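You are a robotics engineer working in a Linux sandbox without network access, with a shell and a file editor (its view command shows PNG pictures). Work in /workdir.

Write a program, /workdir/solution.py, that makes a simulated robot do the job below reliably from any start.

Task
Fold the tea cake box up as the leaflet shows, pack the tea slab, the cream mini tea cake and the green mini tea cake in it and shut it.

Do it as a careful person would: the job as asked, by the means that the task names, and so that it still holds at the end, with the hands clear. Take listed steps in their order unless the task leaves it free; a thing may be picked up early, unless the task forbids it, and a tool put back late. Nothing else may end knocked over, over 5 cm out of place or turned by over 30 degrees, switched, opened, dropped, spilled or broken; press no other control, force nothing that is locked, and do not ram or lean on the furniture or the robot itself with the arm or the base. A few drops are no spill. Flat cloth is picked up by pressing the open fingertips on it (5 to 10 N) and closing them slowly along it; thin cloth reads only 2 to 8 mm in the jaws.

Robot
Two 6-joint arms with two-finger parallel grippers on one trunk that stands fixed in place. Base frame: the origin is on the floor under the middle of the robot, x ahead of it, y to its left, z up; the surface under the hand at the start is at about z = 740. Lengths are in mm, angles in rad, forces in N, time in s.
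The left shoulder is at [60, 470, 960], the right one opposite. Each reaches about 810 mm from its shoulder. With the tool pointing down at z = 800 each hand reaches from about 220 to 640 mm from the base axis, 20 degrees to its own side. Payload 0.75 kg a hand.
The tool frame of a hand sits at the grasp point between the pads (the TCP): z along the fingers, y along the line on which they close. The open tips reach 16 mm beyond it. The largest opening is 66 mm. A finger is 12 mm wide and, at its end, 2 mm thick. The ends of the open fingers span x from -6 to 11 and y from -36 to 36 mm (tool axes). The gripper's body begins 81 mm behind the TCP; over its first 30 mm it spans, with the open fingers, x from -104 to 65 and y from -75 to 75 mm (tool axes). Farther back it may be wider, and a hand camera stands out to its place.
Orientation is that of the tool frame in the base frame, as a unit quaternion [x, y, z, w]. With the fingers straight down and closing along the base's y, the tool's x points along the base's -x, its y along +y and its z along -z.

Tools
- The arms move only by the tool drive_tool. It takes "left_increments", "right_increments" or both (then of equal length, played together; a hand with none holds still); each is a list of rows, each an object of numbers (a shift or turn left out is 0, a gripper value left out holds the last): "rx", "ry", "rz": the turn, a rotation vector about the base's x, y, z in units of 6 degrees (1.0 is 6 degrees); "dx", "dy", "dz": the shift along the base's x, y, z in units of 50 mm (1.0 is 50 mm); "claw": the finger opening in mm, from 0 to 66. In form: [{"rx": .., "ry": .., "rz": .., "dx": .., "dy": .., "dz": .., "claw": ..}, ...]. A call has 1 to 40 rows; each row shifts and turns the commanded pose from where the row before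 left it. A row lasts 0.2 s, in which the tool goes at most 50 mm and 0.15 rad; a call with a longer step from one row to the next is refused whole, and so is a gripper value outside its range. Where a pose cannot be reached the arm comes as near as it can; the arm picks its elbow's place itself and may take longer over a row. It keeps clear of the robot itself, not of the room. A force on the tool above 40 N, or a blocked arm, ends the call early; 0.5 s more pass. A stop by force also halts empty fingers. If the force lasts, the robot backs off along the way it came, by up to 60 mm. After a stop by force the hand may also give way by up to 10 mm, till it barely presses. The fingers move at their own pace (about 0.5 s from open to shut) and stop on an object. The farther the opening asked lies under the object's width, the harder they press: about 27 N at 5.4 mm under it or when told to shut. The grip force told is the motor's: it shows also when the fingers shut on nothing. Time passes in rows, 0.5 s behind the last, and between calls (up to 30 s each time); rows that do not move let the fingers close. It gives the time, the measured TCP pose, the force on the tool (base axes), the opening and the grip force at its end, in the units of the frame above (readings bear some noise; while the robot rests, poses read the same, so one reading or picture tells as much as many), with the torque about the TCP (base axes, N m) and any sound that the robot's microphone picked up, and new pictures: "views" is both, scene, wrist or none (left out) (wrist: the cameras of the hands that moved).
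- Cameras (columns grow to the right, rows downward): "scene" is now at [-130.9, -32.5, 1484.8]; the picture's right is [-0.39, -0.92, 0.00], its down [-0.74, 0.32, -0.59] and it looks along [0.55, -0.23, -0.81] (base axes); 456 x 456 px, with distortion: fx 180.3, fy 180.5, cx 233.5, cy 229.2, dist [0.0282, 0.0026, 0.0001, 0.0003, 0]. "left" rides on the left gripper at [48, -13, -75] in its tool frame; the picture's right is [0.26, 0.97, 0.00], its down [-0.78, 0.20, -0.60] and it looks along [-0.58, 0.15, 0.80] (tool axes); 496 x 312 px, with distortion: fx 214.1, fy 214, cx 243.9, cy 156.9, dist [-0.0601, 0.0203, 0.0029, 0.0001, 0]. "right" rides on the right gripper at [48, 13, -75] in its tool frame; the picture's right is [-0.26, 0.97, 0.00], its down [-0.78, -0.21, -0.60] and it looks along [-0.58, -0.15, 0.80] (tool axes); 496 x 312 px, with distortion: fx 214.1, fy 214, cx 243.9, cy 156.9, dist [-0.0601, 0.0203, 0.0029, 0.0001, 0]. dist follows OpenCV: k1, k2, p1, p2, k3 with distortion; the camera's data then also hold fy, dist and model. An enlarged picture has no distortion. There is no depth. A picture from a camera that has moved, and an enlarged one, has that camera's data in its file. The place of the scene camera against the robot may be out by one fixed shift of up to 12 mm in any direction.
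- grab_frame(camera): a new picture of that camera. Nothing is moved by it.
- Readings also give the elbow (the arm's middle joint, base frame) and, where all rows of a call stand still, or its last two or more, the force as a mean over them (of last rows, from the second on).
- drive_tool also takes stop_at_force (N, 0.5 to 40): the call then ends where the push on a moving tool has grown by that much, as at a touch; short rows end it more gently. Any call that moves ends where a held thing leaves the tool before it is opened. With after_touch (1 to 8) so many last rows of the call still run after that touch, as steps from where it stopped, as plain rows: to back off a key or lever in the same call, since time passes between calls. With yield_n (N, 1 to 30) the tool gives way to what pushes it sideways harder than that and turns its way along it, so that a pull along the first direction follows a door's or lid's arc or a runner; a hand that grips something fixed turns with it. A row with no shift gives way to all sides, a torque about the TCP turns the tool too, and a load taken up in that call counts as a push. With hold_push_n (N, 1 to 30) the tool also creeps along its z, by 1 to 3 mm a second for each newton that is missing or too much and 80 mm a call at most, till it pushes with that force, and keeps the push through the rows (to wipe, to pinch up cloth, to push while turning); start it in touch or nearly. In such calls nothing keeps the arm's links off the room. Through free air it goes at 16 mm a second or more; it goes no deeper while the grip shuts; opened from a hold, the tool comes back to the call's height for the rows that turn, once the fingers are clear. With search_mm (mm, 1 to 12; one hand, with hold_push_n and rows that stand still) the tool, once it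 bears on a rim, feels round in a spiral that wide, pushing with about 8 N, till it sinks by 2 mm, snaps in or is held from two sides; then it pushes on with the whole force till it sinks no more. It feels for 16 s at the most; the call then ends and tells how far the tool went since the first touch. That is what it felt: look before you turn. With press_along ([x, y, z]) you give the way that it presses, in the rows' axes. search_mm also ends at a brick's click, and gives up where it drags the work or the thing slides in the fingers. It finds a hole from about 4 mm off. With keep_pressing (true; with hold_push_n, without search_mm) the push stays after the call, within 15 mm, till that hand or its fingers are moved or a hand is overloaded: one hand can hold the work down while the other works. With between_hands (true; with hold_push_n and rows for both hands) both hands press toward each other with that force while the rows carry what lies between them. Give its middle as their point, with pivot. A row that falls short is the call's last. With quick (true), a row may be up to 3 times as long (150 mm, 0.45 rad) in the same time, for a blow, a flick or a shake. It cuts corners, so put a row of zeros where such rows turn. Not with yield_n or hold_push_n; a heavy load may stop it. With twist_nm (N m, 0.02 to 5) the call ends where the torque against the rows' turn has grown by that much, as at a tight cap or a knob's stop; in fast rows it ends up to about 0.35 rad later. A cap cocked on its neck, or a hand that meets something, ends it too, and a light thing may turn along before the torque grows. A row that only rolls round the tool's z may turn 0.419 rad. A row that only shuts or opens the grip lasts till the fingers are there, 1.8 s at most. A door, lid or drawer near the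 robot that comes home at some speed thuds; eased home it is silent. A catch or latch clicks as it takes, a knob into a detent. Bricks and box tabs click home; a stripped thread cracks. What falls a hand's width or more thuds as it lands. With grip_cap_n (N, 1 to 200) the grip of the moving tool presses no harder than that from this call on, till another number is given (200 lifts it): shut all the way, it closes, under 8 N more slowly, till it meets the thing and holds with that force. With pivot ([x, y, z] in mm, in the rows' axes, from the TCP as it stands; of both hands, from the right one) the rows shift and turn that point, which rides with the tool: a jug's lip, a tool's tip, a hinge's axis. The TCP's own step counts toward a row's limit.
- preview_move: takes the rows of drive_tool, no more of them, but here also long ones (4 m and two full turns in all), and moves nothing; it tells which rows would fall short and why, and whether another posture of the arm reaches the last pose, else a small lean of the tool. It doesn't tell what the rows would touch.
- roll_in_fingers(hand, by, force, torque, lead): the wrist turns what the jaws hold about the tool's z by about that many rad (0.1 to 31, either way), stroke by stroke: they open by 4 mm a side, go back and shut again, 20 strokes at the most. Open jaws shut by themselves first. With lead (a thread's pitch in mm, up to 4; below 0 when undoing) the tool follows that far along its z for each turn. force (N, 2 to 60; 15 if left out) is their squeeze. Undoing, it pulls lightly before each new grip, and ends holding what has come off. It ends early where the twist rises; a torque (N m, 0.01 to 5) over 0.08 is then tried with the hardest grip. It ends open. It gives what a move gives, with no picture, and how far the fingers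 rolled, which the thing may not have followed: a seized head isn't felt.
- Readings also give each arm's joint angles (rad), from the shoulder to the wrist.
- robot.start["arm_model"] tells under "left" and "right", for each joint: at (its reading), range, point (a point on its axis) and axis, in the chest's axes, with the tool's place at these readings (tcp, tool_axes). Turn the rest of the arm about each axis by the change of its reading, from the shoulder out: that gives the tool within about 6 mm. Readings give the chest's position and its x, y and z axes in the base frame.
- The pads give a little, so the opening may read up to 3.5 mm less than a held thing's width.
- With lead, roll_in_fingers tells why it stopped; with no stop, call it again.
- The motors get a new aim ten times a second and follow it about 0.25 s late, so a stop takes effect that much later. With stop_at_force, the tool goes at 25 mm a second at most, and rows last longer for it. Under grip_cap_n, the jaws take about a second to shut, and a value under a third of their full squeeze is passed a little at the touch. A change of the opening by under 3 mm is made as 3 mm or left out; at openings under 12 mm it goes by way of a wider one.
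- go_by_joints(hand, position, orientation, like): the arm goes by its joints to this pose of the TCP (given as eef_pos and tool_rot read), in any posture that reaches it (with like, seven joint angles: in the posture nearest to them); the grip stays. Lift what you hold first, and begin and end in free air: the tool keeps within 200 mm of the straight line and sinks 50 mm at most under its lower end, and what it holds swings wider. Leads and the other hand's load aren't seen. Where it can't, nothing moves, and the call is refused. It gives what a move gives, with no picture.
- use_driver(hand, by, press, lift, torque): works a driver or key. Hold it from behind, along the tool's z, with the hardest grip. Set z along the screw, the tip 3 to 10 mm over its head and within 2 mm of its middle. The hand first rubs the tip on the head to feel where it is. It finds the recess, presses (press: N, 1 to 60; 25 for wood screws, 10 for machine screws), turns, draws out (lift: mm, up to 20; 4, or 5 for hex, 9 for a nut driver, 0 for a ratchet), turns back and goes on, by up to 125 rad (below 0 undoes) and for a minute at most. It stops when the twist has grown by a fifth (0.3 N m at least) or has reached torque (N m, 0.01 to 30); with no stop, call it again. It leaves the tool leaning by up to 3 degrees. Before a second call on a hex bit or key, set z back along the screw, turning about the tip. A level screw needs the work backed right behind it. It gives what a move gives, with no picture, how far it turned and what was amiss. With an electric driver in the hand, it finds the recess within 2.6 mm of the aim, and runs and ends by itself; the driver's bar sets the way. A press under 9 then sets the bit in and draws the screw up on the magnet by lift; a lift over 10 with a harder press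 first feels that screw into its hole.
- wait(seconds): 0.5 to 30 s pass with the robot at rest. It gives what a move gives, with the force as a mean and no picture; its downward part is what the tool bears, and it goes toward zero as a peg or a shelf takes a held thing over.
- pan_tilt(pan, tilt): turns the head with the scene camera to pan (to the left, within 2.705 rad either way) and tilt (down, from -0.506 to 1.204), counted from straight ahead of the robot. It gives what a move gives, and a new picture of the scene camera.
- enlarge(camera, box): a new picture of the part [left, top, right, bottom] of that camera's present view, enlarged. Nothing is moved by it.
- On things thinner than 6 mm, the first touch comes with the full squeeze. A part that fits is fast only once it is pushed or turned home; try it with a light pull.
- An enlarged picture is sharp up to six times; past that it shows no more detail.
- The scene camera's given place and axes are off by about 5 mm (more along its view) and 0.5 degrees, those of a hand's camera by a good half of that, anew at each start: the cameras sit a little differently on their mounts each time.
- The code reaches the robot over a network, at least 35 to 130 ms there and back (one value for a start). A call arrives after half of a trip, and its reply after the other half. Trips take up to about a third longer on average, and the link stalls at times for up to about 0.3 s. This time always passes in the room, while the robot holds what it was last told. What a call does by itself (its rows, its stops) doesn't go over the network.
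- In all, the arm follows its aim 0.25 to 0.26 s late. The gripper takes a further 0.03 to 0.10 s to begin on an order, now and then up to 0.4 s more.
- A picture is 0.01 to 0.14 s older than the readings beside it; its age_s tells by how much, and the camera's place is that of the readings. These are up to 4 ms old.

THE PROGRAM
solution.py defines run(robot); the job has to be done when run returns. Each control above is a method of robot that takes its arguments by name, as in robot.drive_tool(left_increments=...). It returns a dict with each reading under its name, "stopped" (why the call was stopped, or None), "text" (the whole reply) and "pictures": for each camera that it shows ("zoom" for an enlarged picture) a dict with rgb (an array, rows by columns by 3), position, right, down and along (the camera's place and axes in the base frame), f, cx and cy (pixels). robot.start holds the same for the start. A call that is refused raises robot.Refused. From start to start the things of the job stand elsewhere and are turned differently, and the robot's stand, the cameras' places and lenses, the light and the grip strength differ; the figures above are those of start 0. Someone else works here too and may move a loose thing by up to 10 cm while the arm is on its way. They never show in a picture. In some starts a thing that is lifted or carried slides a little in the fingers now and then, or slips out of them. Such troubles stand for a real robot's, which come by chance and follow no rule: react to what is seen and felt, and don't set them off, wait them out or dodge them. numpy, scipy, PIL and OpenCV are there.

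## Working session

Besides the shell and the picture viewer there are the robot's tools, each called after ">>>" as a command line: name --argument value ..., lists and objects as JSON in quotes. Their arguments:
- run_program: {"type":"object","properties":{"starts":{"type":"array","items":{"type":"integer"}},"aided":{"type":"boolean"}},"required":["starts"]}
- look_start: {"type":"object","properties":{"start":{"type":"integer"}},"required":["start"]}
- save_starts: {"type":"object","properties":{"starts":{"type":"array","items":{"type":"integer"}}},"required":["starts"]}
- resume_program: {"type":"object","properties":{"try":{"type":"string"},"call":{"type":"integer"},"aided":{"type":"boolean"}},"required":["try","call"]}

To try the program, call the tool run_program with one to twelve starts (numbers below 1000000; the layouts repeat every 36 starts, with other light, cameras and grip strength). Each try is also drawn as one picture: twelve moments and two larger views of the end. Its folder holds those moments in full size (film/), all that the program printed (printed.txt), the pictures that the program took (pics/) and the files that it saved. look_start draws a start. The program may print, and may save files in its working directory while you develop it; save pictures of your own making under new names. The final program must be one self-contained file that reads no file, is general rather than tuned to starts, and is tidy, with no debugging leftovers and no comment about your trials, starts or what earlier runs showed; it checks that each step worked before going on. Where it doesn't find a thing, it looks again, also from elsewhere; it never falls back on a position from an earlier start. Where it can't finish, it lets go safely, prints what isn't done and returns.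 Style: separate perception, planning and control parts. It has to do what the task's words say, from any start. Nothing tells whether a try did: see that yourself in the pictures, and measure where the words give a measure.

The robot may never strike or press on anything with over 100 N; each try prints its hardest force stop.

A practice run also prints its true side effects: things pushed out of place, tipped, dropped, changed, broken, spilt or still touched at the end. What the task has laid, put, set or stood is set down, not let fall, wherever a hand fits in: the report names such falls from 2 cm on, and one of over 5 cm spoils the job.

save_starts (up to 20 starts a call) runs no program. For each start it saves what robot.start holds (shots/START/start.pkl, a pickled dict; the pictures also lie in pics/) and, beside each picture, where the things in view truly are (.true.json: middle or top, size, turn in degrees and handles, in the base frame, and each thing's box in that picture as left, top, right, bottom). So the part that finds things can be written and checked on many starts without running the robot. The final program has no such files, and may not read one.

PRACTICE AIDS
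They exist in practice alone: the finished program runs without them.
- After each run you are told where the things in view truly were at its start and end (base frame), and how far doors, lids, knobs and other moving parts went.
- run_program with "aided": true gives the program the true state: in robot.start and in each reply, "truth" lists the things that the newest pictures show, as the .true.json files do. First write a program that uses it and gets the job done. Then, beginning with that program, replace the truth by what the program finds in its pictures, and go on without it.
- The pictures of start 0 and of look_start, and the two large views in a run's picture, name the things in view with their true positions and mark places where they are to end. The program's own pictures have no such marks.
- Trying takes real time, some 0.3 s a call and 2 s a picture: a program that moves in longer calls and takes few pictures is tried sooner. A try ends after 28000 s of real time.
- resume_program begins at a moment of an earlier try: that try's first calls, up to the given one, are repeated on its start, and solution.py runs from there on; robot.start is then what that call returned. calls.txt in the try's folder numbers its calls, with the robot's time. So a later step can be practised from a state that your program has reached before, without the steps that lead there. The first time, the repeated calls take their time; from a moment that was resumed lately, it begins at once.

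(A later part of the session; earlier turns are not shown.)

```bash
cd /workdir && cat src/a_geometry.py src/c_planning.py
```

```text
"""Fold the tea cake box, pack the tea slab and the two mini tea cakes in it, and shut it.

Lengths are in mm and forces in N. Joint angles are in rad; bearings, leans and folds are in degrees.
The file has five parts: geometry, perception, planning, control, and the job itself.
"""
import contextlib
import copy
import itertools
import re
from collections import namedtuple

import cv2
import numpy as np
from scipy.ndimage import map_coordinates
from scipy.spatial.transform import Rotation

# ---------------------------------------------------------------------------------------------------------------------
# Geometry: the arms, the box and the tea
# ---------------------------------------------------------------------------------------------------------------------

X, Y, Z = np.eye(3)
NONE = np.zeros(3)
TABLE = 740.0
CARD = 2.8
SIDES = {'left': 1, 'right': -1}
ENDS = {'far': 1, 'near': -1}
TIP, HEEL, PADS = np.array([(3, 0, 16), (-1.5, 0, 16), (3, 0, 14)])  # points of the fingers' end, in the tool frame


class Trouble(Exception):
    """A step did not go as planned."""


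class OutOfReach(Trouble):
    """An arm is too short for a pose; `way` is the level direction from there to its shoulder."""

    def __init__(self, name, way):
        super().__init__(f'the {name} hand cannot reach its work')
        self.way = unit(vec(*way[:2], 0))


def vec(*values):
    return np.array(values, float)


def unit(v):
    return np.asarray(v, float) / (np.linalg.norm(v, axis=-1, keepdims=True) + 1e-9)


def sind(degrees):
    return np.sin(np.radians(degrees))


def cosd(degrees):
    return np.cos(np.radians(degrees))


def wrapped(degrees, period=360):
    return (degrees + period / 2) % period - period / 2


def turn(axis, angle):
    """Rotation matrix for `angle` (rad) about a unit axis."""
    return from_rotvec(np.multiply(axis, angle))


def turnd(axis, degrees):
    return turn(axis, np.radians(degrees))


def rotvec(matrix):
    return Rotation.from_matrix(matrix).as_rotvec()


def from_rotvec(vector):
    return cv2.Rodrigues(np.array(vector, float))[0]


def attitude(facing, heading=0.0, lean=0.0):
    """Tool axes with the hand's camera block toward the bearing `facing` and the fingers
    leaning by `lean` from straight down toward the bearing `heading`."""
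    return turnd(vec(sind(heading), -cosd(heading), 0), lean) @ turnd(Z, facing) @ np.diag([-1.0, 1.0, -1.0])


class Arm:
    """Kinematics of one six-joint arm.

    `errors` are six joint offsets, then a shift and a turn of the whole arm about its shoulder:
    what lies between the pose that the motors tell and the pose that the hand truly has.
    """

    LIMITS = np.array([[-3.054, 3.054], [-1.815, 1.221], [0.035, 3.106],
                       [-3.054, 3.054], [-1.832, 2.199], [-3.054, 3.054]])
    UPPER, CROOK, FORE, HAND = 300.0, 59.55, 300.0, 199.7
    EXACT = np.zeros(12)

    def __init__(self, side):
        self.side = side
        self.shoulder = vec(60, 470 * side, 960)
        elbow = self.shoulder + vec(self.CROOK, 0, self.UPPER)
        wrist = elbow + self.FORE * Z
        self.points = np.array([self.shoulder, self.shoulder, elbow, wrist, wrist, wrist])
        self.axes = np.array([-side * Z, Y, Y, -side * Z, Y, -side * Z])
        self.tcp = wrist + self.HAND * Z

    def chain(self, q):
        """TCP position, tool axes, and each joint's point and axis."""
        rot, shift, points, axes = np.eye(3), NONE, [], []
        for point, axis, angle in zip(self.points, self.axes, q):
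            points.append(rot @ point + shift)
            axes.append(rot @ axis)
            step = turn(axis, angle)
            rot, shift = rot @ step, shift + rot @ (point - step @ point)
        return rot @ self.tcp + shift, rot, np.array(points), np.array(axes)

    def forward(self, q, errors=EXACT):
        position, rot = self.chain(q + errors[:6])[:2]
        tilt = from_rotvec(errors[9:12])
        return self.shoulder + errors[6:9] + tilt @ (position - self.shoulder), tilt @ rot

    def inverse(self, position, rot, near=None, errors=EXACT):
        """Joint angles for a pose, and the room (rad) that is left to the nearest joint limit."""
        tilt = from_rotvec(errors[9:12])
        rot = tilt.T @ rot
        wrist = tilt.T @ (position - self.shoulder - errors[6:9]) - rot[:, 2] * self.HAND
        upper, crook = np.hypot(self.CROOK, self.UPPER), np.arctan2(self.CROOK, self.UPPER)
        bend = np.arccos(np.clip((wrist @ wrist - upper ** 2 - self.FORE ** 2) / (2 * upper * self.FORE), -1, 1))
        waist = -self.side * np.arctan2(wrist[1], wrist[0])
        lift = (np.arctan2(np.hypot(*wrist[:2]), wrist[2]) - crook
                - np.arctan2(self.FORE * np.sin(bend), upper + self.FORE * np.cos(bend)))
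        m = (turn(self.axes[0], waist) @ turn(Y, lift + bend + crook)).T @ rot
        q = vec(waist, lift, bend + crook, -self.side * np.arctan2(m[1, 2], m[0, 2]),
                np.arccos(np.clip(m[2, 2], -1, 1)), -self.side * np.arctan2(m[2, 1], -m[2, 0]))
        flipped = wrapped(q * vec(1, 1, 1, 1, -1, 1) + np.pi * vec(0, 0, 0, 1, 0, 1), 2 * np.pi)
        if near is not None and abs(flipped - near).sum() < abs(q - near).sum():
            q = flipped
        q = q - errors[:6]
        return q, min((q - self.LIMITS[:, 0]).min(), (self.LIMITS[:, 1] - q).min(), (bend - 0.15) / 2)

    def torques(self, q, force, point):
        """Joint torques (N m) that make the tool push with `force` at `point`."""
        points, axes = self.chain(q)[2:]
        return np.cross(axes, point - points) @ force / 1000

    def sag(self, q):
        """How far the arm's weight bends the joints past their aim."""
        upper = (self.CROOK * np.cos(q[1]) + self.UPPER * np.sin(q[1])) / self.FORE
        fore = np.sin(q[1] + q[2])
        return vec(0, 21.4 * upper + 7.9 * fore, 11.8 * fore, 0, 0, 0) / 1000


def hand_blocks(side, opening):
    """The room that a hand takes up, in its tool frame: rail, camera block, wrist, small camera and fingers."""
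    blocks = [(-20, 30, -75, 75, -104, -75), (-116, -38, -22, 22, -138, -93), (-40, 36, -36, 36, -225, -104),
              (36, 64, -13 * side - 12, -13 * side + 12, -94, -70)]
    half = opening / 2
    for x0, x1, inner, outer, z0, z1 in ((-4, 9, 0, 6, 6, 16), (-10, 13, 1, 12, -8, 6), (-18, 17, 3, 20, -30, -8),
                                         (-27, 24, 5, 27, -75, -30)):
        blocks += [(x0, x1, half + inner, half + outer, z0, z1), (x0, x1, -half - outer, -half - inner, z0, z1)]
    return np.reshape(blocks, (-1, 3, 2))


def hand_gap(blocks, position, rot, points):
    """Least distance from a hand with its TCP at this pose to the points; below zero where they are inside it."""
    local = ((points - position) @ rot)[:, None]
    over = np.maximum(blocks[..., 0] - local, local - blocks[..., 1])
    return (np.linalg.norm(np.maximum(over, 0), axis=2) + np.minimum(over.max(2), 0)).min(initial=1e3)


def both_halves(half):
    return half + [(-x, y) for x, y in half[::-1]]


def blank_panels():
    """The flat blank: each panel's parent, a point on its crease, the way it extends, and its outline.
    The origin is the middle of the floor; the front wall lies toward +y and the lid toward -y."""
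    panels = {
        'floor': (None, (0, 0), (0, 1), both_halves([(96.5, -66.5), (96.5, 66.5)])),
        'front wall': ('floor', (0, 66.5), (0, 1), both_halves([(97.7, 66.5), (97.7, 117.5)])),
        'wall top': ('front wall', (0, 117.5), (0, 1), both_halves([(94.3, 117.5), (94.3, 123.5)])),
        'inner wall': ('wall top', (0, 123.5), (0, 1),
                       both_halves([(94.3, 123.5), (91.3, 172), (71, 172), (69.5, 175), (37.5, 175), (36, 172)])),
        'back wall': ('floor', (0, -66.5), (0, -1), both_halves([(97.2, -117), (97.2, -66.5)])),
        'lid': ('back wall', (0, -117), (0, -1), both_halves([(92.7, -240), (92.7, -117)])),
        'flap': ('lid', (0, -240), (0, -1), both_halves([(75.5, -281), (87.5, -240)]))}
    for end, sign in ENDS.items():
        for name, parent, (x, y), (u, v), outline in (
                ('side', 'floor', (96.5, 0), (1, 0), [(96.5, -64), (147, -64), (147, 64), (96.5, 64)]),
                ('front ear', end + ' side', (0, 63), (0, 1),
                 [(100.5, 63), (145.3, 63), (145.3, 104.5), (135.5, 124), (100.5, 124)]),
                ('back ear', end + ' side', (0, -63), (0, -1),
                 [(100.5, -120.5), (135.5, -120.5), (145.3, -101), (145.3, -63), (100.5, -63)]),
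                ('wing', 'lid', (92.7, 0), (1, 0),
                 [(92.7, -233), (134.5, -216.5), (134.5, -169), (126, -153.5), (117, -140.5), (109.5, -131.5),
                  (100.3, -125.5), (92.7, -123.5)])):
            outline = [(sign * a, b) for a, b in outline][::sign]
            panels[f'{end} {name}'] = parent, (sign * x, y), (sign * u, v), outline
    return panels


PANELS = blank_panels()
NAMES = list(PANELS)
SLOTS = [[(x, 58.2), (x, 63), (x + 37, 63), (x + 37, 58.2)] for x in (-72, 35)]
SHEET_MIDDLE = vec(160, 300)


def blank_sheet():
    """The flat blank drawn at two pixels a mm, each panel in the shade of its number."""
    sheet = np.full((1000, 640), -1, np.int16)
    for number, outline in [*enumerate(panel[3] for panel in PANELS.values()), *((-1, slot) for slot in SLOTS)]:
        cv2.fillPoly(sheet, [np.int32((outline + SHEET_MIDDLE) * 2)], number)
    return sheet


class Box:
    """The tea cake box: where it stands on the table (x, y, yaw) and how far each crease is folded."""

    SHEET = blank_sheet()

    def __init__(self, pose, folds):
        self.pose, self.folds = vec(*pose), dict(zip(NAMES, folds))
        self.centre, self.rot = vec(*pose[:2], TABLE), turnd(Z, pose[2])
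        frames = {None: (self.rot, self.centre)}
        for name, (parent, crease, way, _) in PANELS.items():
            rot, shift = frames[parent]
            fold, pivot = turnd(vec(way[1], -way[0], 0), self.folds[name]), vec(*crease, CARD / 2)
            frames[name] = rot @ fold, shift + rot @ (pivot - fold @ pivot)
        self.rots, self.shifts = (np.array([frames[name][k] for name in NAMES]) for k in (0, 1))

    def at(self, *point):
        return self.centre + self.rot @ vec(*point)

    def along(self, *way):
        return self.rot @ vec(*way)

    def local(self, point):
        return (point - self.centre) @ self.rot

    def carried(self, pose, before):
        """Where a pose (x, y, yaw, height) in the box has got to since the box stood as `before`."""
        return vec(*self.at(*before.local(vec(*pose[:2], TABLE)))[:2], pose[2] + self.pose[2] - before.pose[2], pose[3])

    def turned(self, panels, ways):
        return np.einsum('nij,nj->ni', self.rots[panels], ways)

    def placed(self, panels, points):
        """Where points of the flat blank, each on the panel of the given number, are now."""
        return self.turned(panels, points) + self.shifts[panels]

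    def depth(self, origin, rays):
        """How far along each ray the card lies, or infinity."""
        depth = np.full(rays.shape[:-1], np.inf)
        for number, (rot, shift) in enumerate(zip(self.rots, self.shifts)):
            start, ways = (origin - shift) @ rot, rays @ rot + 1e-9
            for face in (0, CARD / 2, CARD):
                far = (face - start[2]) / ways[..., 2]
                cell = np.clip((start[:2] + far[..., None] * ways[..., :2] + SHEET_MIDDLE) * 2 + 0.5, 0, (639, 999))
                hit = (self.SHEET[cell[..., 1].astype(int), cell[..., 0].astype(int)] == number) & (far > 0)
                depth = np.where(hit, np.minimum(depth, far), depth)
        return depth


def dotted(outline, spacing):
    """Points at even steps along a closed outline, and the outline's direction at each."""
    points, ways = [], []
    for a, b in zip(np.array(outline, float), np.roll(outline, -1, 0)):
        count = int(np.linalg.norm(b - a) / spacing + 0.3)
        points += [a + (b - a) * (k + 0.5) / count for k in range(count)]
        ways += [unit(b - a)] * count
    return np.array(points), np.array(ways)


def blank_edges():
    """Points on all edges of the blank: panel number, place, direction, and whether the edge is a cut one."""
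    outlines = [*enumerate(panel[3] for panel in PANELS.values()), *((0, slot) for slot in SLOTS)]
    dots = [(number, *dotted(outline, 4)) for number, outline in outlines]
    panels = np.concatenate([[number] * len(points) for number, points, _ in dots])
    points, ways = (np.vstack([dot[k] for dot in dots]) for k in (1, 2))
    beyond = np.int32((points + 1.2 * ways[:, ::-1] * (1, -1) + SHEET_MIDDLE) * 2 + 0.5)
    cut = Box.SHEET[beyond[:, 1], beyond[:, 0]] < 0
    return panels, np.c_[points, [CARD / 2] * len(points)], np.c_[ways, [0] * len(ways)], cut


EDGE_PANELS, EDGE_POINTS, EDGE_WAYS, EDGE_CUT = blank_edges()


class Tea:
    """A piece of tea, with its pose (x, y, yaw, height of its underside) and the level that it was put down on."""

    HEIGHT = 20.5

    def __init__(self, name):
        self.name, self.round, self.pose, self.level = name, 'cake' in name, None, TABLE
        self.packed_in = None  # the box, as it stood when this piece was last seen in it
        self.width = 56 if self.round else 46
        outline = np.array([(28 * cosd(a), 28 * sind(a)) for a in range(0, 360, 15)] if self.round
                           else [(49.7, -22.7), (49.7, 22.7), (-49.7, 22.7), (-49.7, -22.7)])
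        profile = ((0.94, 0), (1, 2.5), (1, 16.5), (0.87, 21)) if self.round else ((1, 0.3), (1, 19.5))
        self.corners = np.array([(x, y, z) for scale, z in profile for x, y in outline * scale])
        self.rim = np.array([(x, y, self.HEIGHT) for x, y in dotted(outline, 7)[0]])

    @staticmethod
    def placed(pose, points):
        return points @ turnd(Z, pose[2]).T + vec(pose[0], pose[1], pose[3])


# ---------------------------------------------------------------------------------------------------------------------
# Planning
# ---------------------------------------------------------------------------------------------------------------------

PLATE_EDGE, PLATE_TOP = 185, 833  # the robot's own base plate
GRIP_HEIGHT = 9  # of the pads over the underside of a piece of tea
HOLD = 18  # the push that pins the blank down

FRONT_HINGE, BACK_HINGE, LID_HINGE = vec(66.5, 1.4), vec(-66.5, 1.4), vec(-66.5, 51.9)  # (y, z) on the shut box
RIDGE = (-82, 60)  # where a fingertip presses the top of the front wall
LATCHED = {'front wall': 89.5, 'wall top': 82, 'inner wall': 98, 'far side': 89, 'near side': 89,
           'far front ear': 90, 'near front ear': 90}
UNLATCHED = {'front wall': 48, 'wall top': 15, 'inner wall': 80, 'far side': 82, 'near side': 82}
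LID_STATES = [dict(zip(('back wall', 'lid', 'flap'), folds))  # shut, sprung open, raised, lifted and flat
              for folds in ((88, 93, 86), (58, 40, 62), (40, 2, 60), (22, 2, 60), (3, 0, 60))]
FLOOR_GAP = (0, 4)  # a place on the floor that the packed tea leaves free
< truncated lines 323-329 >
...  'far wing': Station(130, 80, 206, 385, 95), 'near wing': Station(220, 165, 112, 470, 128),
    'flap': Station(155, 95, 112, 464, 128),
    'inside': Station(165, 85, 140, 392, 42), 'back wall': Station(165, 85, 140, 388, 42, slack=1.6),
    'lid': Station(165, 85, 140, 392, 42, slack=3.5)}


def from_own_side(side, lean):
    """Tool axes of a hand that leans in from its own side, with its camera block underneath."""
    return attitude(90 * side, -90 * side, lean)


def ray(way, angle):
    """The direction that rises by `angle` from the level direction `way`."""
    return way * cosd(angle) + Z * sind(angle)


def rearward(angle):
    """The direction (y, z) that rises by `angle` from the lid's side of the box."""
    return vec(-cosd(angle), sind(angle))


def on_lid(back, lid, radius):
    """Where (y, z) a fingertip touches the lid's outer face, `radius` from its crease, at these two folds."""
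    return BACK_HINGE + 50.5 * rearward(back) + radius * rearward(back + lid) + 2 * rearward(back + lid - 90)


def is_raised(folds):
    """Whether the back wall is creased far enough for the right hand to get in under the lid."""
    return folds['back wall'] + min(folds['lid'], 24) / 2 > 31


def on_flap(lid, flap):
    """Where (y, z) a fingertip touches the flap's outer face while the back wall is upright."""
    return LID_HINGE + 123 * rearward(90 + lid) + 29 * rearward(90 + lid + flap) + 2.5 * rearward(lid + flap)


class Crease:
    """How a flat panel is folded, in the box's frame: the outer finger of one hand bites its free edge,
    pries it `up` and pushes it `over`, while the other hand holds the blank down at `held_at` with `hold`.

    `lift` is the push round the crease, `press` the last push, and `least` the fold that has to remain.
    The finger pushes toward the crease with `bite` to pry, and later with `chock`, fading between the angles `fade`.
    A push `aside` along x keeps the blank from turning about the holding finger.
    """

    def __init__(self, panel, hand, hinge, length, held_at, lift, least, over=None, press=0, lean=0, up=27,
                 chock=5.5, fade=(25, 60), hold=HOLD, aside=0):
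        self.panel, self.hand, self.length, self.held_at = panel, hand, length, held_at
        self.lift, self.least, self.over, self.press = lift, least, over, press
        self.up, self.chock, self.fade, self.hold, self.aside = up, chock, fade, hold, aside
        self.hinge, self.way = vec(*hinge, 0), vec(*PANELS[panel][2], 0)
        across = self.way[0] != 0
        upright = from_own_side(SIDES[hand], lean) if across else attitude(0, 180, lean)
        self.rot = turnd(np.cross(Z, self.way), 9.5) @ upright
        self.opening, self.bite = (66, 11.5) if across else (35, 15)
        self.springs_to = 0.53 * (over - 10) if over else 0.3 * up
        self.tip = (HEEL if lean else TIP) + np.sign(self.rot[:, 1] @ self.way) * self.opening / 2 * Y
        self.start = self.hinge + (length + 8) * self.way


CREASES = {crease.panel: crease for crease in (
    Crease('far side', 'left', (96.5, 35), 50.5, (0, -20), lift=4.5, least=76, over=170, press=23, lean=24),
    Crease('near side', 'right', (-96.5, -35), 50.5, (0, 20), lift=4.5, least=76, over=170, press=23, lean=24),
    Crease('inner wall', 'left', (0, 121), 51, (0, -40), lift=5, least=72, over=176, press=16, chock=8, fade=(40, 80)),
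    Crease('far wing', 'right', (92.7, -193), 41.8, (0, -142), lift=4.5, least=84, over=176, press=15, lean=24),
    Crease('near wing', 'right', (-92.7, -193), 41.8, (0, -142), lift=4.5, least=84, over=176, press=15, lean=14),
    Crease('flap', 'right', (-25, -240), 41, (15, -142), lift=7, least=47, over=120, press=4, hold=23, aside=2.5))}
# The inner wall's crease is first softened with a finger on the front wall, or the creases beside it would give.
BEGUN_CREASE = Crease('inner wall', 'left', (24, 121), 51, (6, 81), lift=6, least=14, lean=14, up=62)
BEGUN_HOLD = attitude(-90, 75, 34)


class Ear:
    """How an ear is swung in, in the box's frame: the hand on its side of the box does it."""

    LEANS = {'far back ear': 34, 'near back ear': 5, 'far front ear': 15, 'near front ear': 0}

    def __init__(self, panel):
        end, side = panel.split()[:2]
        self.panel, self.wall, self.station, self.front = panel, end + ' side', end + ' ear', side == 'front'
        self.hand, self.held_at = ('left', (0, -110)) if self.front else ('right', (0, 95))
        self.signs = vec(ENDS[end], SIDES[self.hand], 1)
        self.rot = from_own_side(SIDES[self.hand], self.LEANS[panel])
        self.tip = TIP + np.sign(self.rot[0, 1] * ENDS[end]) * 33 * Y

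    def sweep(self, angle):
        """Where the outer fingertip is when the ear has come round by `angle`. It pushes low, so that
        the side wall stays upright, and rises on the way, so that the ear clears the floor."""
        hinge = vec(np.interp(angle, [45, 90, 130], [99.5, 100.5, 96.5]), 63, np.interp(angle, [20, 90], [12, 28]))
        return self.signs * (hinge + 47 * vec(-sind(angle), cosd(angle), 0))

    def squeeze(self, angle, outer):
        """Middle and opening of jaws whose inner finger draws the ear on toward the side wall."""
        inner = 95 - 42 * sind(angle) + 1.4 * cosd(angle)
        opening = min(66, outer - inner)
        along = 63 + 42 * cosd(angle) + np.interp(angle, [110, 160], [6, 0])
        return self.signs * vec(inner + opening / 2, along, 26), opening


def calibration_views(side, box):
    """Poses of a hand over the blank that between them show how each of its joints is off."""
    arm, facing = Arm(side), 90 * side
    anchor = vec(min(box.pose[0], 420), box.pose[1] - 50, TABLE)
    for (x, y, z), rot in (((0, -30, 130), from_own_side(side, 28)), ((70, -60, 70), from_own_side(side, 30)),
                           ((-50, 50, 110), attitude(0, -facing, 10)), ((-50, -20, 110), attitude(0, -facing, 45)),
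                           ((10, 40, 110), attitude(160 - 20 * side, 0, 20)),
                           ((-20, 100, 120), attitude(-facing, -facing, 10))):
        for back in range(12):
            point = anchor + vec(x, y * side, z) + back * vec(-10, 20 * side, 0)
            if arm.inverse(point - rot @ TIP, rot)[1] > 0.08:
                yield point, rot
                break


def columns(points, step=20):
    """Points, and more of them straight down to the table."""
    stack = np.vstack([points - drop * Z for drop in range(0, 260, step)])
    return stack[stack[:, 2] > TABLE + 2]


def standing_card(box):
    edges = box.placed(EDGE_PANELS, EDGE_POINTS)
    return columns(edges[edges[:, 2] > TABLE + 8])


# How a piece of tea is moved: the tool's axes at both ends, the pose that the piece gets, and how high it is carried.
Transfer = namedtuple('Transfer', 'take put spot height')


class Bench:
    """The free strip of the table, and where on it the box and the tea can go."""

    SPOTS = {'tea slab': [(8, -36)], 'cream cake': [(38, 19), (-38, 19)], 'green cake': [(-38, 19), (38, 19)]}
    LANE = -262  # the blank keeps to the left of this y

    def __init__(self, clutter, errors):
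        """`errors` are those of the right arm, which moves the tea."""
        lane = clutter[abs(clutter[:, 1]) < 260, 0]
        self.edge, self.back = lane[lane < 340].max(initial=230), lane[lane > 480].min(initial=760)
        self.clutter = clutter[(clutter[:, 0] > self.edge + 20) & (clutter % 12 == clutter[:1] % 12).all(1)]
        plate = [(x, y, PLATE_TOP) for x in (PLATE_EDGE, PLATE_EDGE - 30) for y in range(-640, 641, 20)]
        self.fixtures = columns(np.vstack([plate, np.c_[self.clutter, [TABLE + 250] * len(self.clutter)]]), 30)
        self.arm, self.errors = Arm(SIDES['right']), errors
        self.closer = NONE  # how far the stations are shifted toward an arm that has fallen short

    def station(self, work, box, slack):
        """The pose that the box has to be brought to for a piece of work, or None if it lies well."""
        need, (x, y, yaw) = STATIONS[work], box.pose - self.closer
        slack = max(slack, need.slack)
        high = min(self.back - need.from_back, need.farthest)
        low = min(max(PLATE_EDGE + need.from_plate, self.edge + need.from_edge), high + 10)
        if low - 6 * slack <= x <= high + 6 * slack and abs(y - need.y) < 9 * slack and abs(yaw) < 4.5 * slack:
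            return None
        margin = min(8, (high - low) / 2)
        return vec(np.clip(x, low + margin, high - margin), need.y, 0) + self.closer

    def drag_spots(self, box, goal):
        """Where each hand presses on the blank to slide it, and how it leans; the right one only if it reaches.
        The farther apart they press, and the nearer to corners, the less they slip when the blank has to turn."""
        ends, card = (box, Box(goal, box.folds.values())), standing_card(box)

        def lean_at(side, spot):
            if min(end.at(*spot, 0)[0] for end in ends) < max(PLATE_EDGE + 95, self.edge + 12):
                return None
            for lean in (20, 12, 28, 34):
                rot, arm = from_own_side(side, lean), Arm(side)
                places = [end.at(*spot, z) - rot @ HEEL for end in ends for z in (CARD, 80)]
                if (min(arm.inverse(place, rot)[1] for place in places) > 0.13
                        and hand_gap(hand_blocks(side, 0), places[0], rot, card) > 14
                        and min(hand_gap(hand_blocks(side, 0), place, rot, self.fixtures) for place in places) > 10):
                    return lean
            return None

        diagonals = [((-85, 50), (80, -228)), ((85, 50), (-80, -228))]
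        middles = itertools.product(((0, 50), FLOOR_GAP, (0, -70)), ((0, -228), (0, -195), (50, -228)))
        for spots in (*diagonals, *middles):
            leans = [lean_at(side, spot) for side, spot in zip(SIDES.values(), spots)]
            if all(leans):
                return dict(zip(SIDES, zip(spots, leans)))
        return {'left': (FLOOR_GAP, 18)}

    def in_the_way(self, tea):
        x, y, _ = tea.placed(tea.pose, tea.corners).T
        return ((y > self.LANE) & (x < max(self.edge + 175, 410) + 185)).any()

    def inside(self, tea, box):
        """Whether a piece of tea lies within the walls of the box."""
        x, y, _ = box.local(tea.placed(tea.pose, tea.corners)).T
        return abs(x).max() < 98 and y.min() > -65.5 and y.max() < 62

    def spots_in(self, box, tea, others):
        """A piece's own place in the box or, if others lie there, the roomiest ones that are left."""
        def free(places):
            spots = [vec(*box.at(x, y, 0)[:2], box.pose[2], TABLE + CARD) for x, y in places]
            return [spot for spot in spots if self.distance(tea, spot, others) > 1.5]

        own, rest = free(self.SPOTS[tea.name]), itertools.product(range(-56, 57, 14), (19, -7, -31))
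        return own[:1] or sorted(free(rest), key=lambda spot: -self.distance(tea, spot, others))[:4]

    def spots_aside(self, tea, others):
        """Places for a piece of tea to wait in, clear of the blank's lane."""
        spots = [vec(x, y, 0, TABLE) for x in range(max(self.edge + 70, 340), min(self.back - 70, 540), 30)
                 for y in range(self.LANE - 45, -500, -25)]

        def merit(spot):
            clear = np.linalg.norm(self.clutter - spot[:2], axis=1).min(initial=1e3) - 70
            return min(self.distance(tea, spot, others), clear, 45) - np.linalg.norm(spot[:2] - tea.pose[:2]) / 50

        merits = [merit(spot) for spot in spots]
        return [spots[k] for k in np.argsort(merits)[::-1][:5] if merits[k] > 10]

    @staticmethod
    def distance(tea, spot, others):
        rim = tea.placed(spot, tea.rim)[:, None, :2]
        gaps = [np.linalg.norm(rim - other.placed(other.pose, other.rim)[:, :2], axis=2).min()
                * (np.linalg.norm(spot[:2] - other.pose[:2]) > 45) for other in others]
        return min(gaps, default=1e3)

    def awkwardness(self, point, rot, opening, obstacles):
        """Grows as the right hand, with its pads at this pose, nears obstacles or the ends of its joints."""
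        position = point - rot @ PADS
        q, room = self.arm.inverse(position, rot, errors=self.errors)
        if room < 0.075 or q[4] < 0.25:
            return np.inf
        near = obstacles[np.linalg.norm(obstacles - position + 80 * rot[:, 2], axis=1) < 180]
        gap = hand_gap(hand_blocks(self.arm.side, opening), position, rot, near)
        return 20 / min(gap, 25) + 0.15 / min(room, 0.4) + 0.4 / min(q[4], 0.7) if gap > 1 else np.inf

    def grips(self, tea, pose, opening, obstacles, twists=((0, 0),)):
        """The ways that the hand can hold a piece of tea at a pose: cost, lean and tool axes."""
        point = vec(*pose[:2], pose[3] + GRIP_HEIGHT)
        facings = range(0, 360, 15) if tea.round else (pose[2], pose[2] + 180)
        for facing, lean, (skew, tilt) in itertools.product(facings, (-20, 0, 12, 20, 28, 35), twists):
            rot = turnd(Z, facing + skew) @ turnd(X, tilt) @ attitude(0, 180, lean)
            cost = abs(skew) / 6 + abs(tilt) / 3 + abs(lean - 20) / 80
            cost += self.awkwardness(point, rot, opening, obstacles)
            if cost < np.inf:
                yield cost, lean, rot

    def passable(self, tea, transfer, obstacles):
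        """Whether the hand can carry a piece straight from where it lies to its spot."""
        spin, last = rotvec(transfer.put @ transfer.take.T), None
        for t in np.linspace(0, 1, 9):
            point = vec(*(tea.pose + (transfer.spot - tea.pose) * t)[:2], TABLE + transfer.height + GRIP_HEIGHT)
            rot = from_rotvec(spin * t) @ transfer.take
            q = self.arm.inverse(point - rot @ PADS, rot)[0]
            if self.awkwardness(point, rot, 66, obstacles) > 6 or (last is not None and abs(q - last).max() > 1):
                return False
            last = q
        return True

    def transfer(self, tea, box, others, into_box):
        """The best way to take a piece of tea into the box or aside, or None."""
        spots = self.spots_in(box, tea, others) if into_box else self.spots_aside(tea, others)
        height = 66 if into_box or np.linalg.norm(tea.pose[:2] - box.pose[:2]) < 200 else 28
        rims = [columns(other.placed(other.pose, other.rim)) for other in others]
        obstacles = np.vstack([self.fixtures, standing_card(box), *rims])
        twists = [(0, 0)] if tea.round else list(itertools.product(range(-24, 25, 12), (-12, 0, 12)))
        takes = list(self.grips(tea, tea.pose, 66, obstacles, twists))
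        ways = [(cost + more + rank / 5 + np.linalg.norm(rotvec(put @ take.T)) / 2, Transfer(take, put, spot, height))
                for rank, spot in enumerate(spots)
                for cost, lean, put in self.grips(tea, spot, tea.width + 7, obstacles)
                for more, same, take in takes if same == lean]
        ways.sort(key=lambda way: way[0])
        return next((way for _, way in ways[:150] if self.passable(tea, way, obstacles)), None)
```

View /workdir/runs/074_start32/film.png

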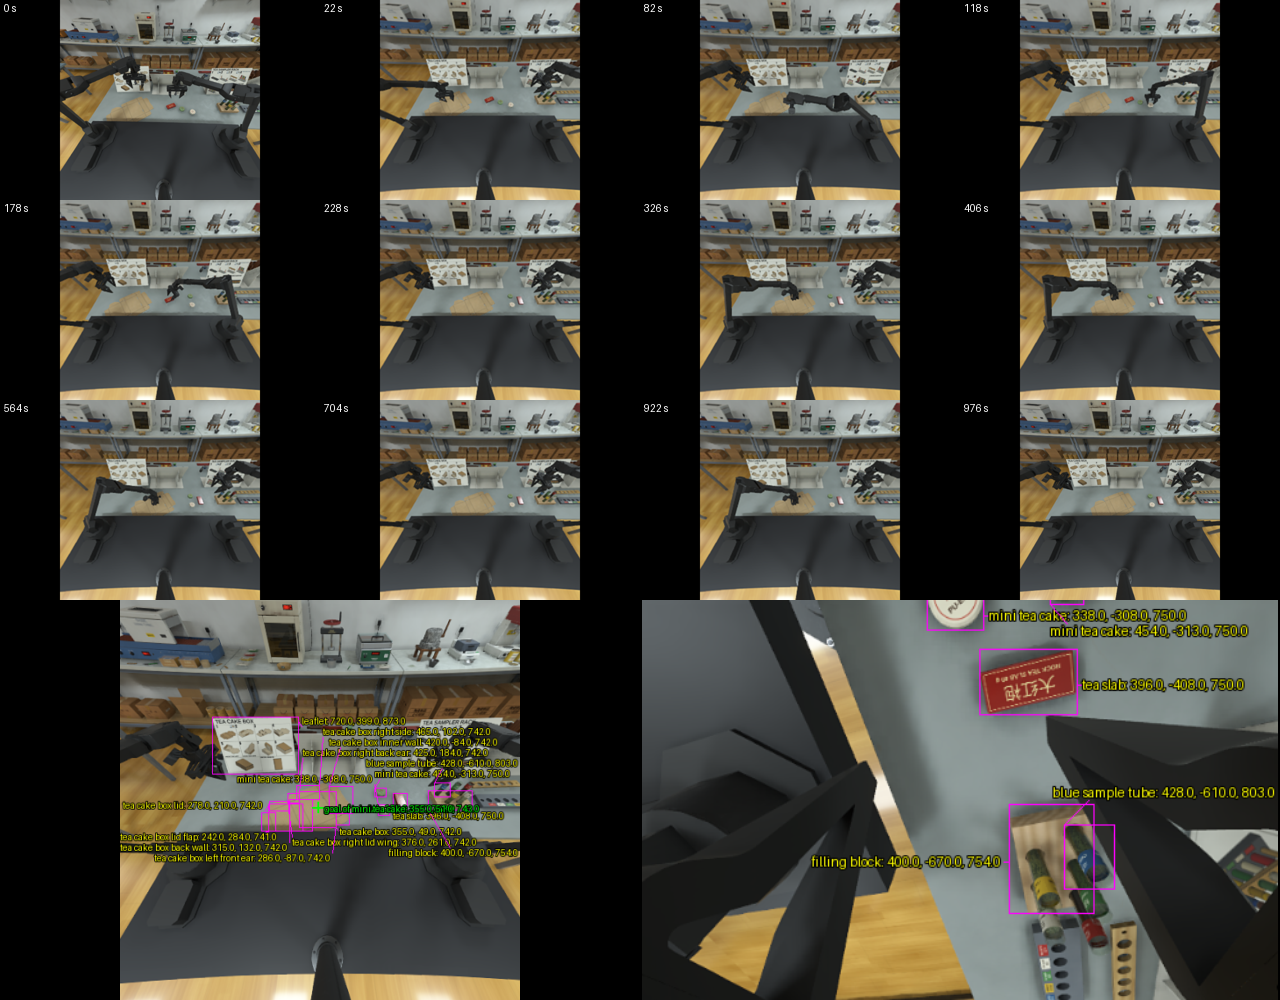

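```bash
cd /workdir && sed -n 14,30p src/c_planning.py; cat src/e_job.py
```

```text
LID_STATES = [dict(zip(('back wall', 'lid', 'flap'), folds))  # shut, sprung open, raised, lifted and flat
              for folds in ((88, 93, 86), (58, 40, 62), (40, 2, 60), (22, 2, 60), (3, 0, 60))]
FLOOR_GAP = (0, 4)  # a place on the floor that the packed tea leaves free

Station = namedtuple('Station', 'from_plate from_edge from_back farthest y slack', defaults=[1])
STATIONS = {  # the room that each piece of work needs about the middle of the box, and where both hands reach it
    'far side': Station(115, 60, 214, 372, 55), 'near side': Station(227, 175, 112, 480, 55),
    'far ear': Station(145, 80, 190, 388, 40), 'near ear': Station(206, 90, 125, 435, 45),
    'inner wall': Station(162, 85, 178, 392, 47),
    'far wing': Station(130, 80, 206, 385, 95), 'near wing': Station(220, 165, 112, 470, 128),
    'flap': Station(155, 95, 112, 464, 128),
    'inside': Station(165, 85, 140, 392, 42), 'back wall': Station(165, 85, 140, 388, 42, slack=1.6),
    'lid': Station(165, 85, 140, 392, 42, slack=3.5)}


def from_own_side(side, lean):
    """Tool axes of a hand that leans in from its own side, with its camera block underneath."""

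# ---------------------------------------------------------------------------------------------------------------------
# The job
# ---------------------------------------------------------------------------------------------------------------------

def apart(pose, other):
    """How far apart two poses of a thing are, with a degree counted as 2 mm."""
    return np.linalg.norm(pose[:2] - other[:2]) + 2 * abs(wrapped(pose[2] - other[2], 180))


class Job:
    """The steps of the job. Each one is tried until a look with the hands clear shows that it is done."""

    TRIES = 5

    def __init__(self, robot):
        self.belief = Belief()
        self.eyes, self.moves, self.bench = Eyes(robot, self.belief), Moves(robot, self.belief), None
        self.teas = [Tea(name) for name in ('tea slab', 'cream cake', 'green cake')]

    def steps(self):
        ears = [Ear(f'{end} {side} ear') for end in ENDS for side in ('back', 'front')]
        return [('find the things', self.prepare),
                *((f'fold the {end} side wall', self.fold, CREASES[end + ' side']) for end in ENDS),
                *((f'fold the {ear.panel} in', self.fold_ear, ear) for ear in ears),
                ('bend the inner wall up', self.fold, BEGUN_CREASE),
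                ('crease the inner wall', self.fold, CREASES['inner wall']),
                ('roll the front wall over the ears', self.build_front),
                *((f'fold the {panel}', self.fold, CREASES[panel]) for panel in ('far wing', 'near wing', 'flap')),
                *((f'pack the {tea.name}', self.pack, tea) for tea in self.teas),
                ('raise the back wall', self.raise_back),
                ('shut the lid', self.shut)]

    @property
    def box(self):
        return self.belief.box()

    def achieve(self, action, done, *details):
        """Repeat an action, with the number of the try, until `done` says that it has worked."""
        reason = 'it did not hold'
        for attempt in range(self.TRIES):
            try:
                action(attempt, *details)
                self.moves.lift_clear()
            except Trouble as trouble:
                reason = trouble
                self.moves.withdraw()
                if isinstance(trouble, OutOfReach):
                    self.bench.closer = self.bench.closer + 10 * trouble.way
            if done():
                self.bench.closer = NONE
                return
        raise Trouble(reason)

    def look(self, *panels, states=({},)):
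        """Park the hands, find the box again in one of these states, and measure the folds of these panels."""
        close_ups = [self.eyes.wrist(hand) for hand in self.moves.hands if panels and hand.aim()[0][2] < TABLE + 200]
        self.moves.park()
        if not self.eyes.track_box(panels, close_ups, states):
            self.eyes.find_box(panels, close_ups, states)
        for tea in self.teas:
            if tea.packed_in:
                tea.pose, tea.packed_in = self.box.carried(tea.pose, tea.packed_in), self.box
        return self.box.folds

    def confirm(self, hand):
        """With the hands poised, make sure that the box still lies where they were sent."""
        self.moves.go()
        before = self.belief['pose']
        if not (self.eyes.track_box() or self.eyes.sight_box(hand)) or apart(before, self.belief['pose']) > 15:
            raise Trouble('the box has moved')

    def pin(self, hand, holder, spot, force=HOLD):
        """Hold the blank down with one hand, and see from the other one where it now lies."""
        self.confirm(hand)
        self.moves.hold(holder, spot, force)
        self.moves.go()
        self.belief.loosen('pose', (1.5, 1.5, 0.5))
        if not self.eyes.sight_box(hand):
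            self.confirm(hand)

    def prepare(self):
        self.moves.park()
        self.eyes.find_box()
        for hand in self.moves.hands:
            self.calibrate(hand)
        self.eyes.find_tea(*self.teas)
        self.bench = Bench(self.eyes.survey().not_table(self.box, self.teas), self.belief['right'])

    def calibrate(self, hand):
        """Look at the flat blank from many sides, to learn where the hand truly is."""
        for _ in range(self.TRIES):
            before, sighted = copy.deepcopy(self.belief), 0
            for point, rot in calibration_views(hand.side, self.box):
                hand.swing(point, rot, 66)
                hand.shift(NONE, rows=2)
                self.moves.go()
                sighted += self.eyes.sight_box(hand, tries=8)
            self.look()
            if sighted > 3 and apart(before['pose'], self.belief['pose']) < 25:
                return
            self.belief.adopt(before)
            self.eyes.find_box()
        raise Trouble(f'the {hand.name} camera does not make out the box')

    def station(self, work):
        """Slide the box to where there is room for a piece of work."""
        for drags in range(8):
            goal = self.bench.station(work, self.box, slack=max(1, drags / 3))
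            if goal is None:
                return
            if not drags:
                self.clear_lane()
            spots = self.bench.drag_spots(self.box, goal)
            hands = [hand for hand in self.moves.hands if hand.name in spots]
            for hand in hands:
                self.moves.poise_to_hold(hand, *spots[hand.name])
            self.confirm(hands[0])
            for hand in hands:
                self.moves.hold(hand, spots[hand.name][0], 8)
            self.moves.go()
            self.moves.drag(hands, goal if len(hands) > 1 else vec(*goal[:2], self.box.pose[2]))
            self.belief.guess('pose', goal)
            self.look()
        raise Trouble('the box cannot be brought within reach')

    def others(self, tea):
        return [other for other in self.teas if other is not tea]

    def clear_lane(self):
        """Set aside any tea that the blank would run into."""
        loose = [tea for tea in self.teas if not tea.packed_in]
        self.eyes.refind_tea(*loose)
        for tea in sorted(loose, key=lambda tea: tea.pose[1]):
            def done():
                self.look()
                self.eyes.refind_tea(tea)
                return not self.bench.in_the_way(tea)

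            if self.bench.in_the_way(tea):
                self.achieve(self.set_aside, done, tea)

    def fold(self, crease):
        panels = [crease.panel] + [name for name in NAMES if PANELS[name][0] == crease.panel and 'ear' in name]
        if crease.panel == 'inner wall':
            panels = ['front wall', 'inner wall', 'far side', 'near side']
        self.achieve(self.try_fold, lambda: self.look(*panels)[crease.panel] >= crease.least, crease)

    def try_fold(self, _, crease):
        moves = self.moves
        hand, holder = moves.pair(crease.hand)
        self.station(crease.panel)
        moves.poise(hand, crease.tip, crease.start, crease.rot, crease.opening)
        if crease is BEGUN_CREASE:
            moves.poise(holder, HEEL, crease.held_at, BEGUN_HOLD, 0, height=90)
        else:
            moves.poise_to_hold(holder, crease.held_at)
        self.pin(hand, holder, crease.held_at, crease.hold)
        if self.box.folds[crease.panel] < 7 or not crease.over:
            hinge = moves.pry(hand, holder, crease)
        else:
            hinge = moves.touch_down(hand, crease)
        if crease.over:
            moves.push_over(hand, holder, crease, hinge)
        self.belief.guess(crease.panel, crease.springs_to, 5)
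        if crease.panel == 'inner wall':
            self.belief.guess('wall top', crease.springs_to / 9 - 1, 2)

    def fold_ear(self, ear):
        self.achieve(self.try_ear, lambda: self.look(ear.wall, ear.panel, ear.wall)[ear.panel] >= 87, ear)

    def try_ear(self, _, ear):
        moves = self.moves
        hand, holder = moves.pair(ear.hand)
        self.station(ear.station)
        moves.poise(hand, ear.tip, ear.sweep(-80), ear.rot, 66)
        moves.poise_to_hold(holder, ear.held_at)
        self.pin(hand, holder, ear.held_at, 12)
        if self.box.folds[ear.panel] < 60:
            moves.swing_ear(hand, ear)
        moves.pinch_ear(hand, ear)
        self.belief.guess(ear.panel, 94, 5)
        if ear.front:
            moves.nudge_wall(hand, ear)

    def build_front(self):
        self.achieve(self.try_front, lambda: self.look('front wall', 'far side', 'near side')['front wall'] > 83)
        self.belief.expect(LATCHED, 1.5)

    def try_front(self, _):
        moves, x, spot = self.moves, 58, (-12, -36)
        self.station('inner wall')
        start = self.box.folds['front wall']
        moves.poise(moves.left, TIP, (x, 123), attitude(0), 66, height=110)
        moves.poise_to_hold(moves.right, spot, 32)
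        self.pin(moves.left, moves.right, spot, 21)
        for end in ENDS:
            if self.box.folds[end + ' side'] < 83:
                moves.nudge_wall(moves.left, Ear(end + ' front ear'))
        if start < 30:
            moves.lift_front_wall(x)
        try:
            if start < 30:
                moves.crease_front_wall(x)
            else:
                moves.push_front_wall(x, start - 9, 33, 60, back=60)
            moves.stand_front_wall(x, start if start >= 30 else UNLATCHED['front wall'])
            moves.roll_inner_wall(x)
            moves.pinch_front(x)
            self.belief.expect(LATCHED, 1.5)
            self.belief.loosen('pose', (3, 3, 1.5))
            self.eyes.sight_box(moves.right)
            moves.latch()
        except Trouble:
            self.belief.expect(UNLATCHED, 6)
            raise

    def set_aside(self, _, tea):
        transfer = self.bench.transfer(tea, self.box, self.others(tea), into_box=False)
        if transfer is None:
            raise Trouble(f'the hand has no way to the {tea.name}')
        self.carry(tea, transfer)

    def is_packed(self, tea):
        self.eyes.refind_tea(tea)
        tea.packed_in = self.box if self.bench.inside(tea, self.box) else None
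        return bool(tea.packed_in)

    def pack(self, tea):
        self.achieve(self.try_pack, lambda: self.look() and self.is_packed(tea), tea)

    def try_pack(self, attempt, tea):
        self.station('inside')
        self.eyes.refind_tea(tea)
        transfer = self.bench.transfer(tea, self.box, self.others(tea), into_box=True)
        if transfer:
            self.carry(tea, transfer, self.box)
        else:
            self.set_aside(attempt, tea)

    def carry(self, tea, transfer, box=None):
        """Move a piece of tea, into the `box` if one is given, looking closely before both the grip and the release."""
        moves, hand, planned, spot = self.moves, self.moves.right, tea.pose, transfer.spot
        moves.poise_over(tea, transfer.take)
        moves.over(tea.pose, transfer.take, 35)
        moves.go()
        if not self.eyes.track_tea(tea, self.eyes.wrist(hand)) or apart(planned, tea.pose) > 30:
            raise Trouble(f'the {tea.name} has moved')
        moves.take(tea, turnd(Z, 0 if tea.round else tea.pose[2] - planned[2]) @ transfer.take, transfer.height)
        moves.over(spot, transfer.put, transfer.height, pace=20)
        moves.go()
        if not moves.holds(tea):
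            raise Trouble(f'the {tea.name} slipped out of the fingers')
        if box:
            self.confirm(hand)
            self.eyes.sight_box(hand)
            spot = self.box.carried(spot, box)
        held = hand.where()[0] - GRIP_HEIGHT * Z
        tea.pose = vec(*held[:2], spot[2], held[2])
        self.eyes.track_tea(tea, self.eyes.wrist(hand), (4, 4, 4, 2))
        moves.set_down(tea, spot, vec(*tea.pose[:2], tea.pose[3]) - held, box.along(0, 8, 0) if box else NONE)

    def raise_back(self):
        for tea in self.teas:
            if not self.is_packed(tea):
                self.pack(tea)
        self.achieve(self.try_back, lambda: is_raised(self.look(states=LID_STATES)))

    def try_back(self, _):
        moves = self.moves
        self.station('back wall')
        start = self.box.folds['back wall']
        moves.poise_to_hold(moves.left, FLOOR_GAP, 18)
        moves.poise(moves.right, TIP, (0, -280), attitude(0, 90, 28), 34)
        self.pin(moves.right, moves.left, FLOOR_GAP)
        if start < 18:
            moves.lift_lid()
        moves.raise_lid(max(20, start - 5))

    def shut(self):
        def done():
            folds = self.look(states=LID_STATES)
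            return folds['back wall'] > 80 and folds['back wall'] + folds['lid'] > 174

        self.achieve(self.try_shut, done)

    def try_shut(self, attempt):
        moves = self.moves
        if not is_raised(self.box.folds):
            self.try_back(attempt)
            return
        self.station('lid')
        moves.poise(moves.left, TIP, (0, 100), attitude(0, -90, 50), 0, height=100)
        moves.poise(moves.right, TIP, (0, -270), attitude(0, 90, 40), 0, height=130)
        self.confirm(moves.left)
        for hand in moves.hands:
            self.eyes.sight_box(hand)
        back, lid = self.box.folds['back wall'], self.box.folds['lid']
        moves.tip_lid(back, lid)
        if lid < 74:
            moves.tuck_flap()
        moves.press_lid()


def run(robot):
    job = Job(robot)
    steps = job.steps()
    for number, (_, step, *details) in enumerate(steps):
        try:
            step(*details)
        except Trouble as trouble:
            job.moves.withdraw()
            with contextlib.suppress(Trouble):
                job.moves.park()
            print(f'Stopped, because {trouble}. Not done:', '; '.join(what for what, *_ in steps[number:]))
            return
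    print('The box is folded, packed and shut.')
```

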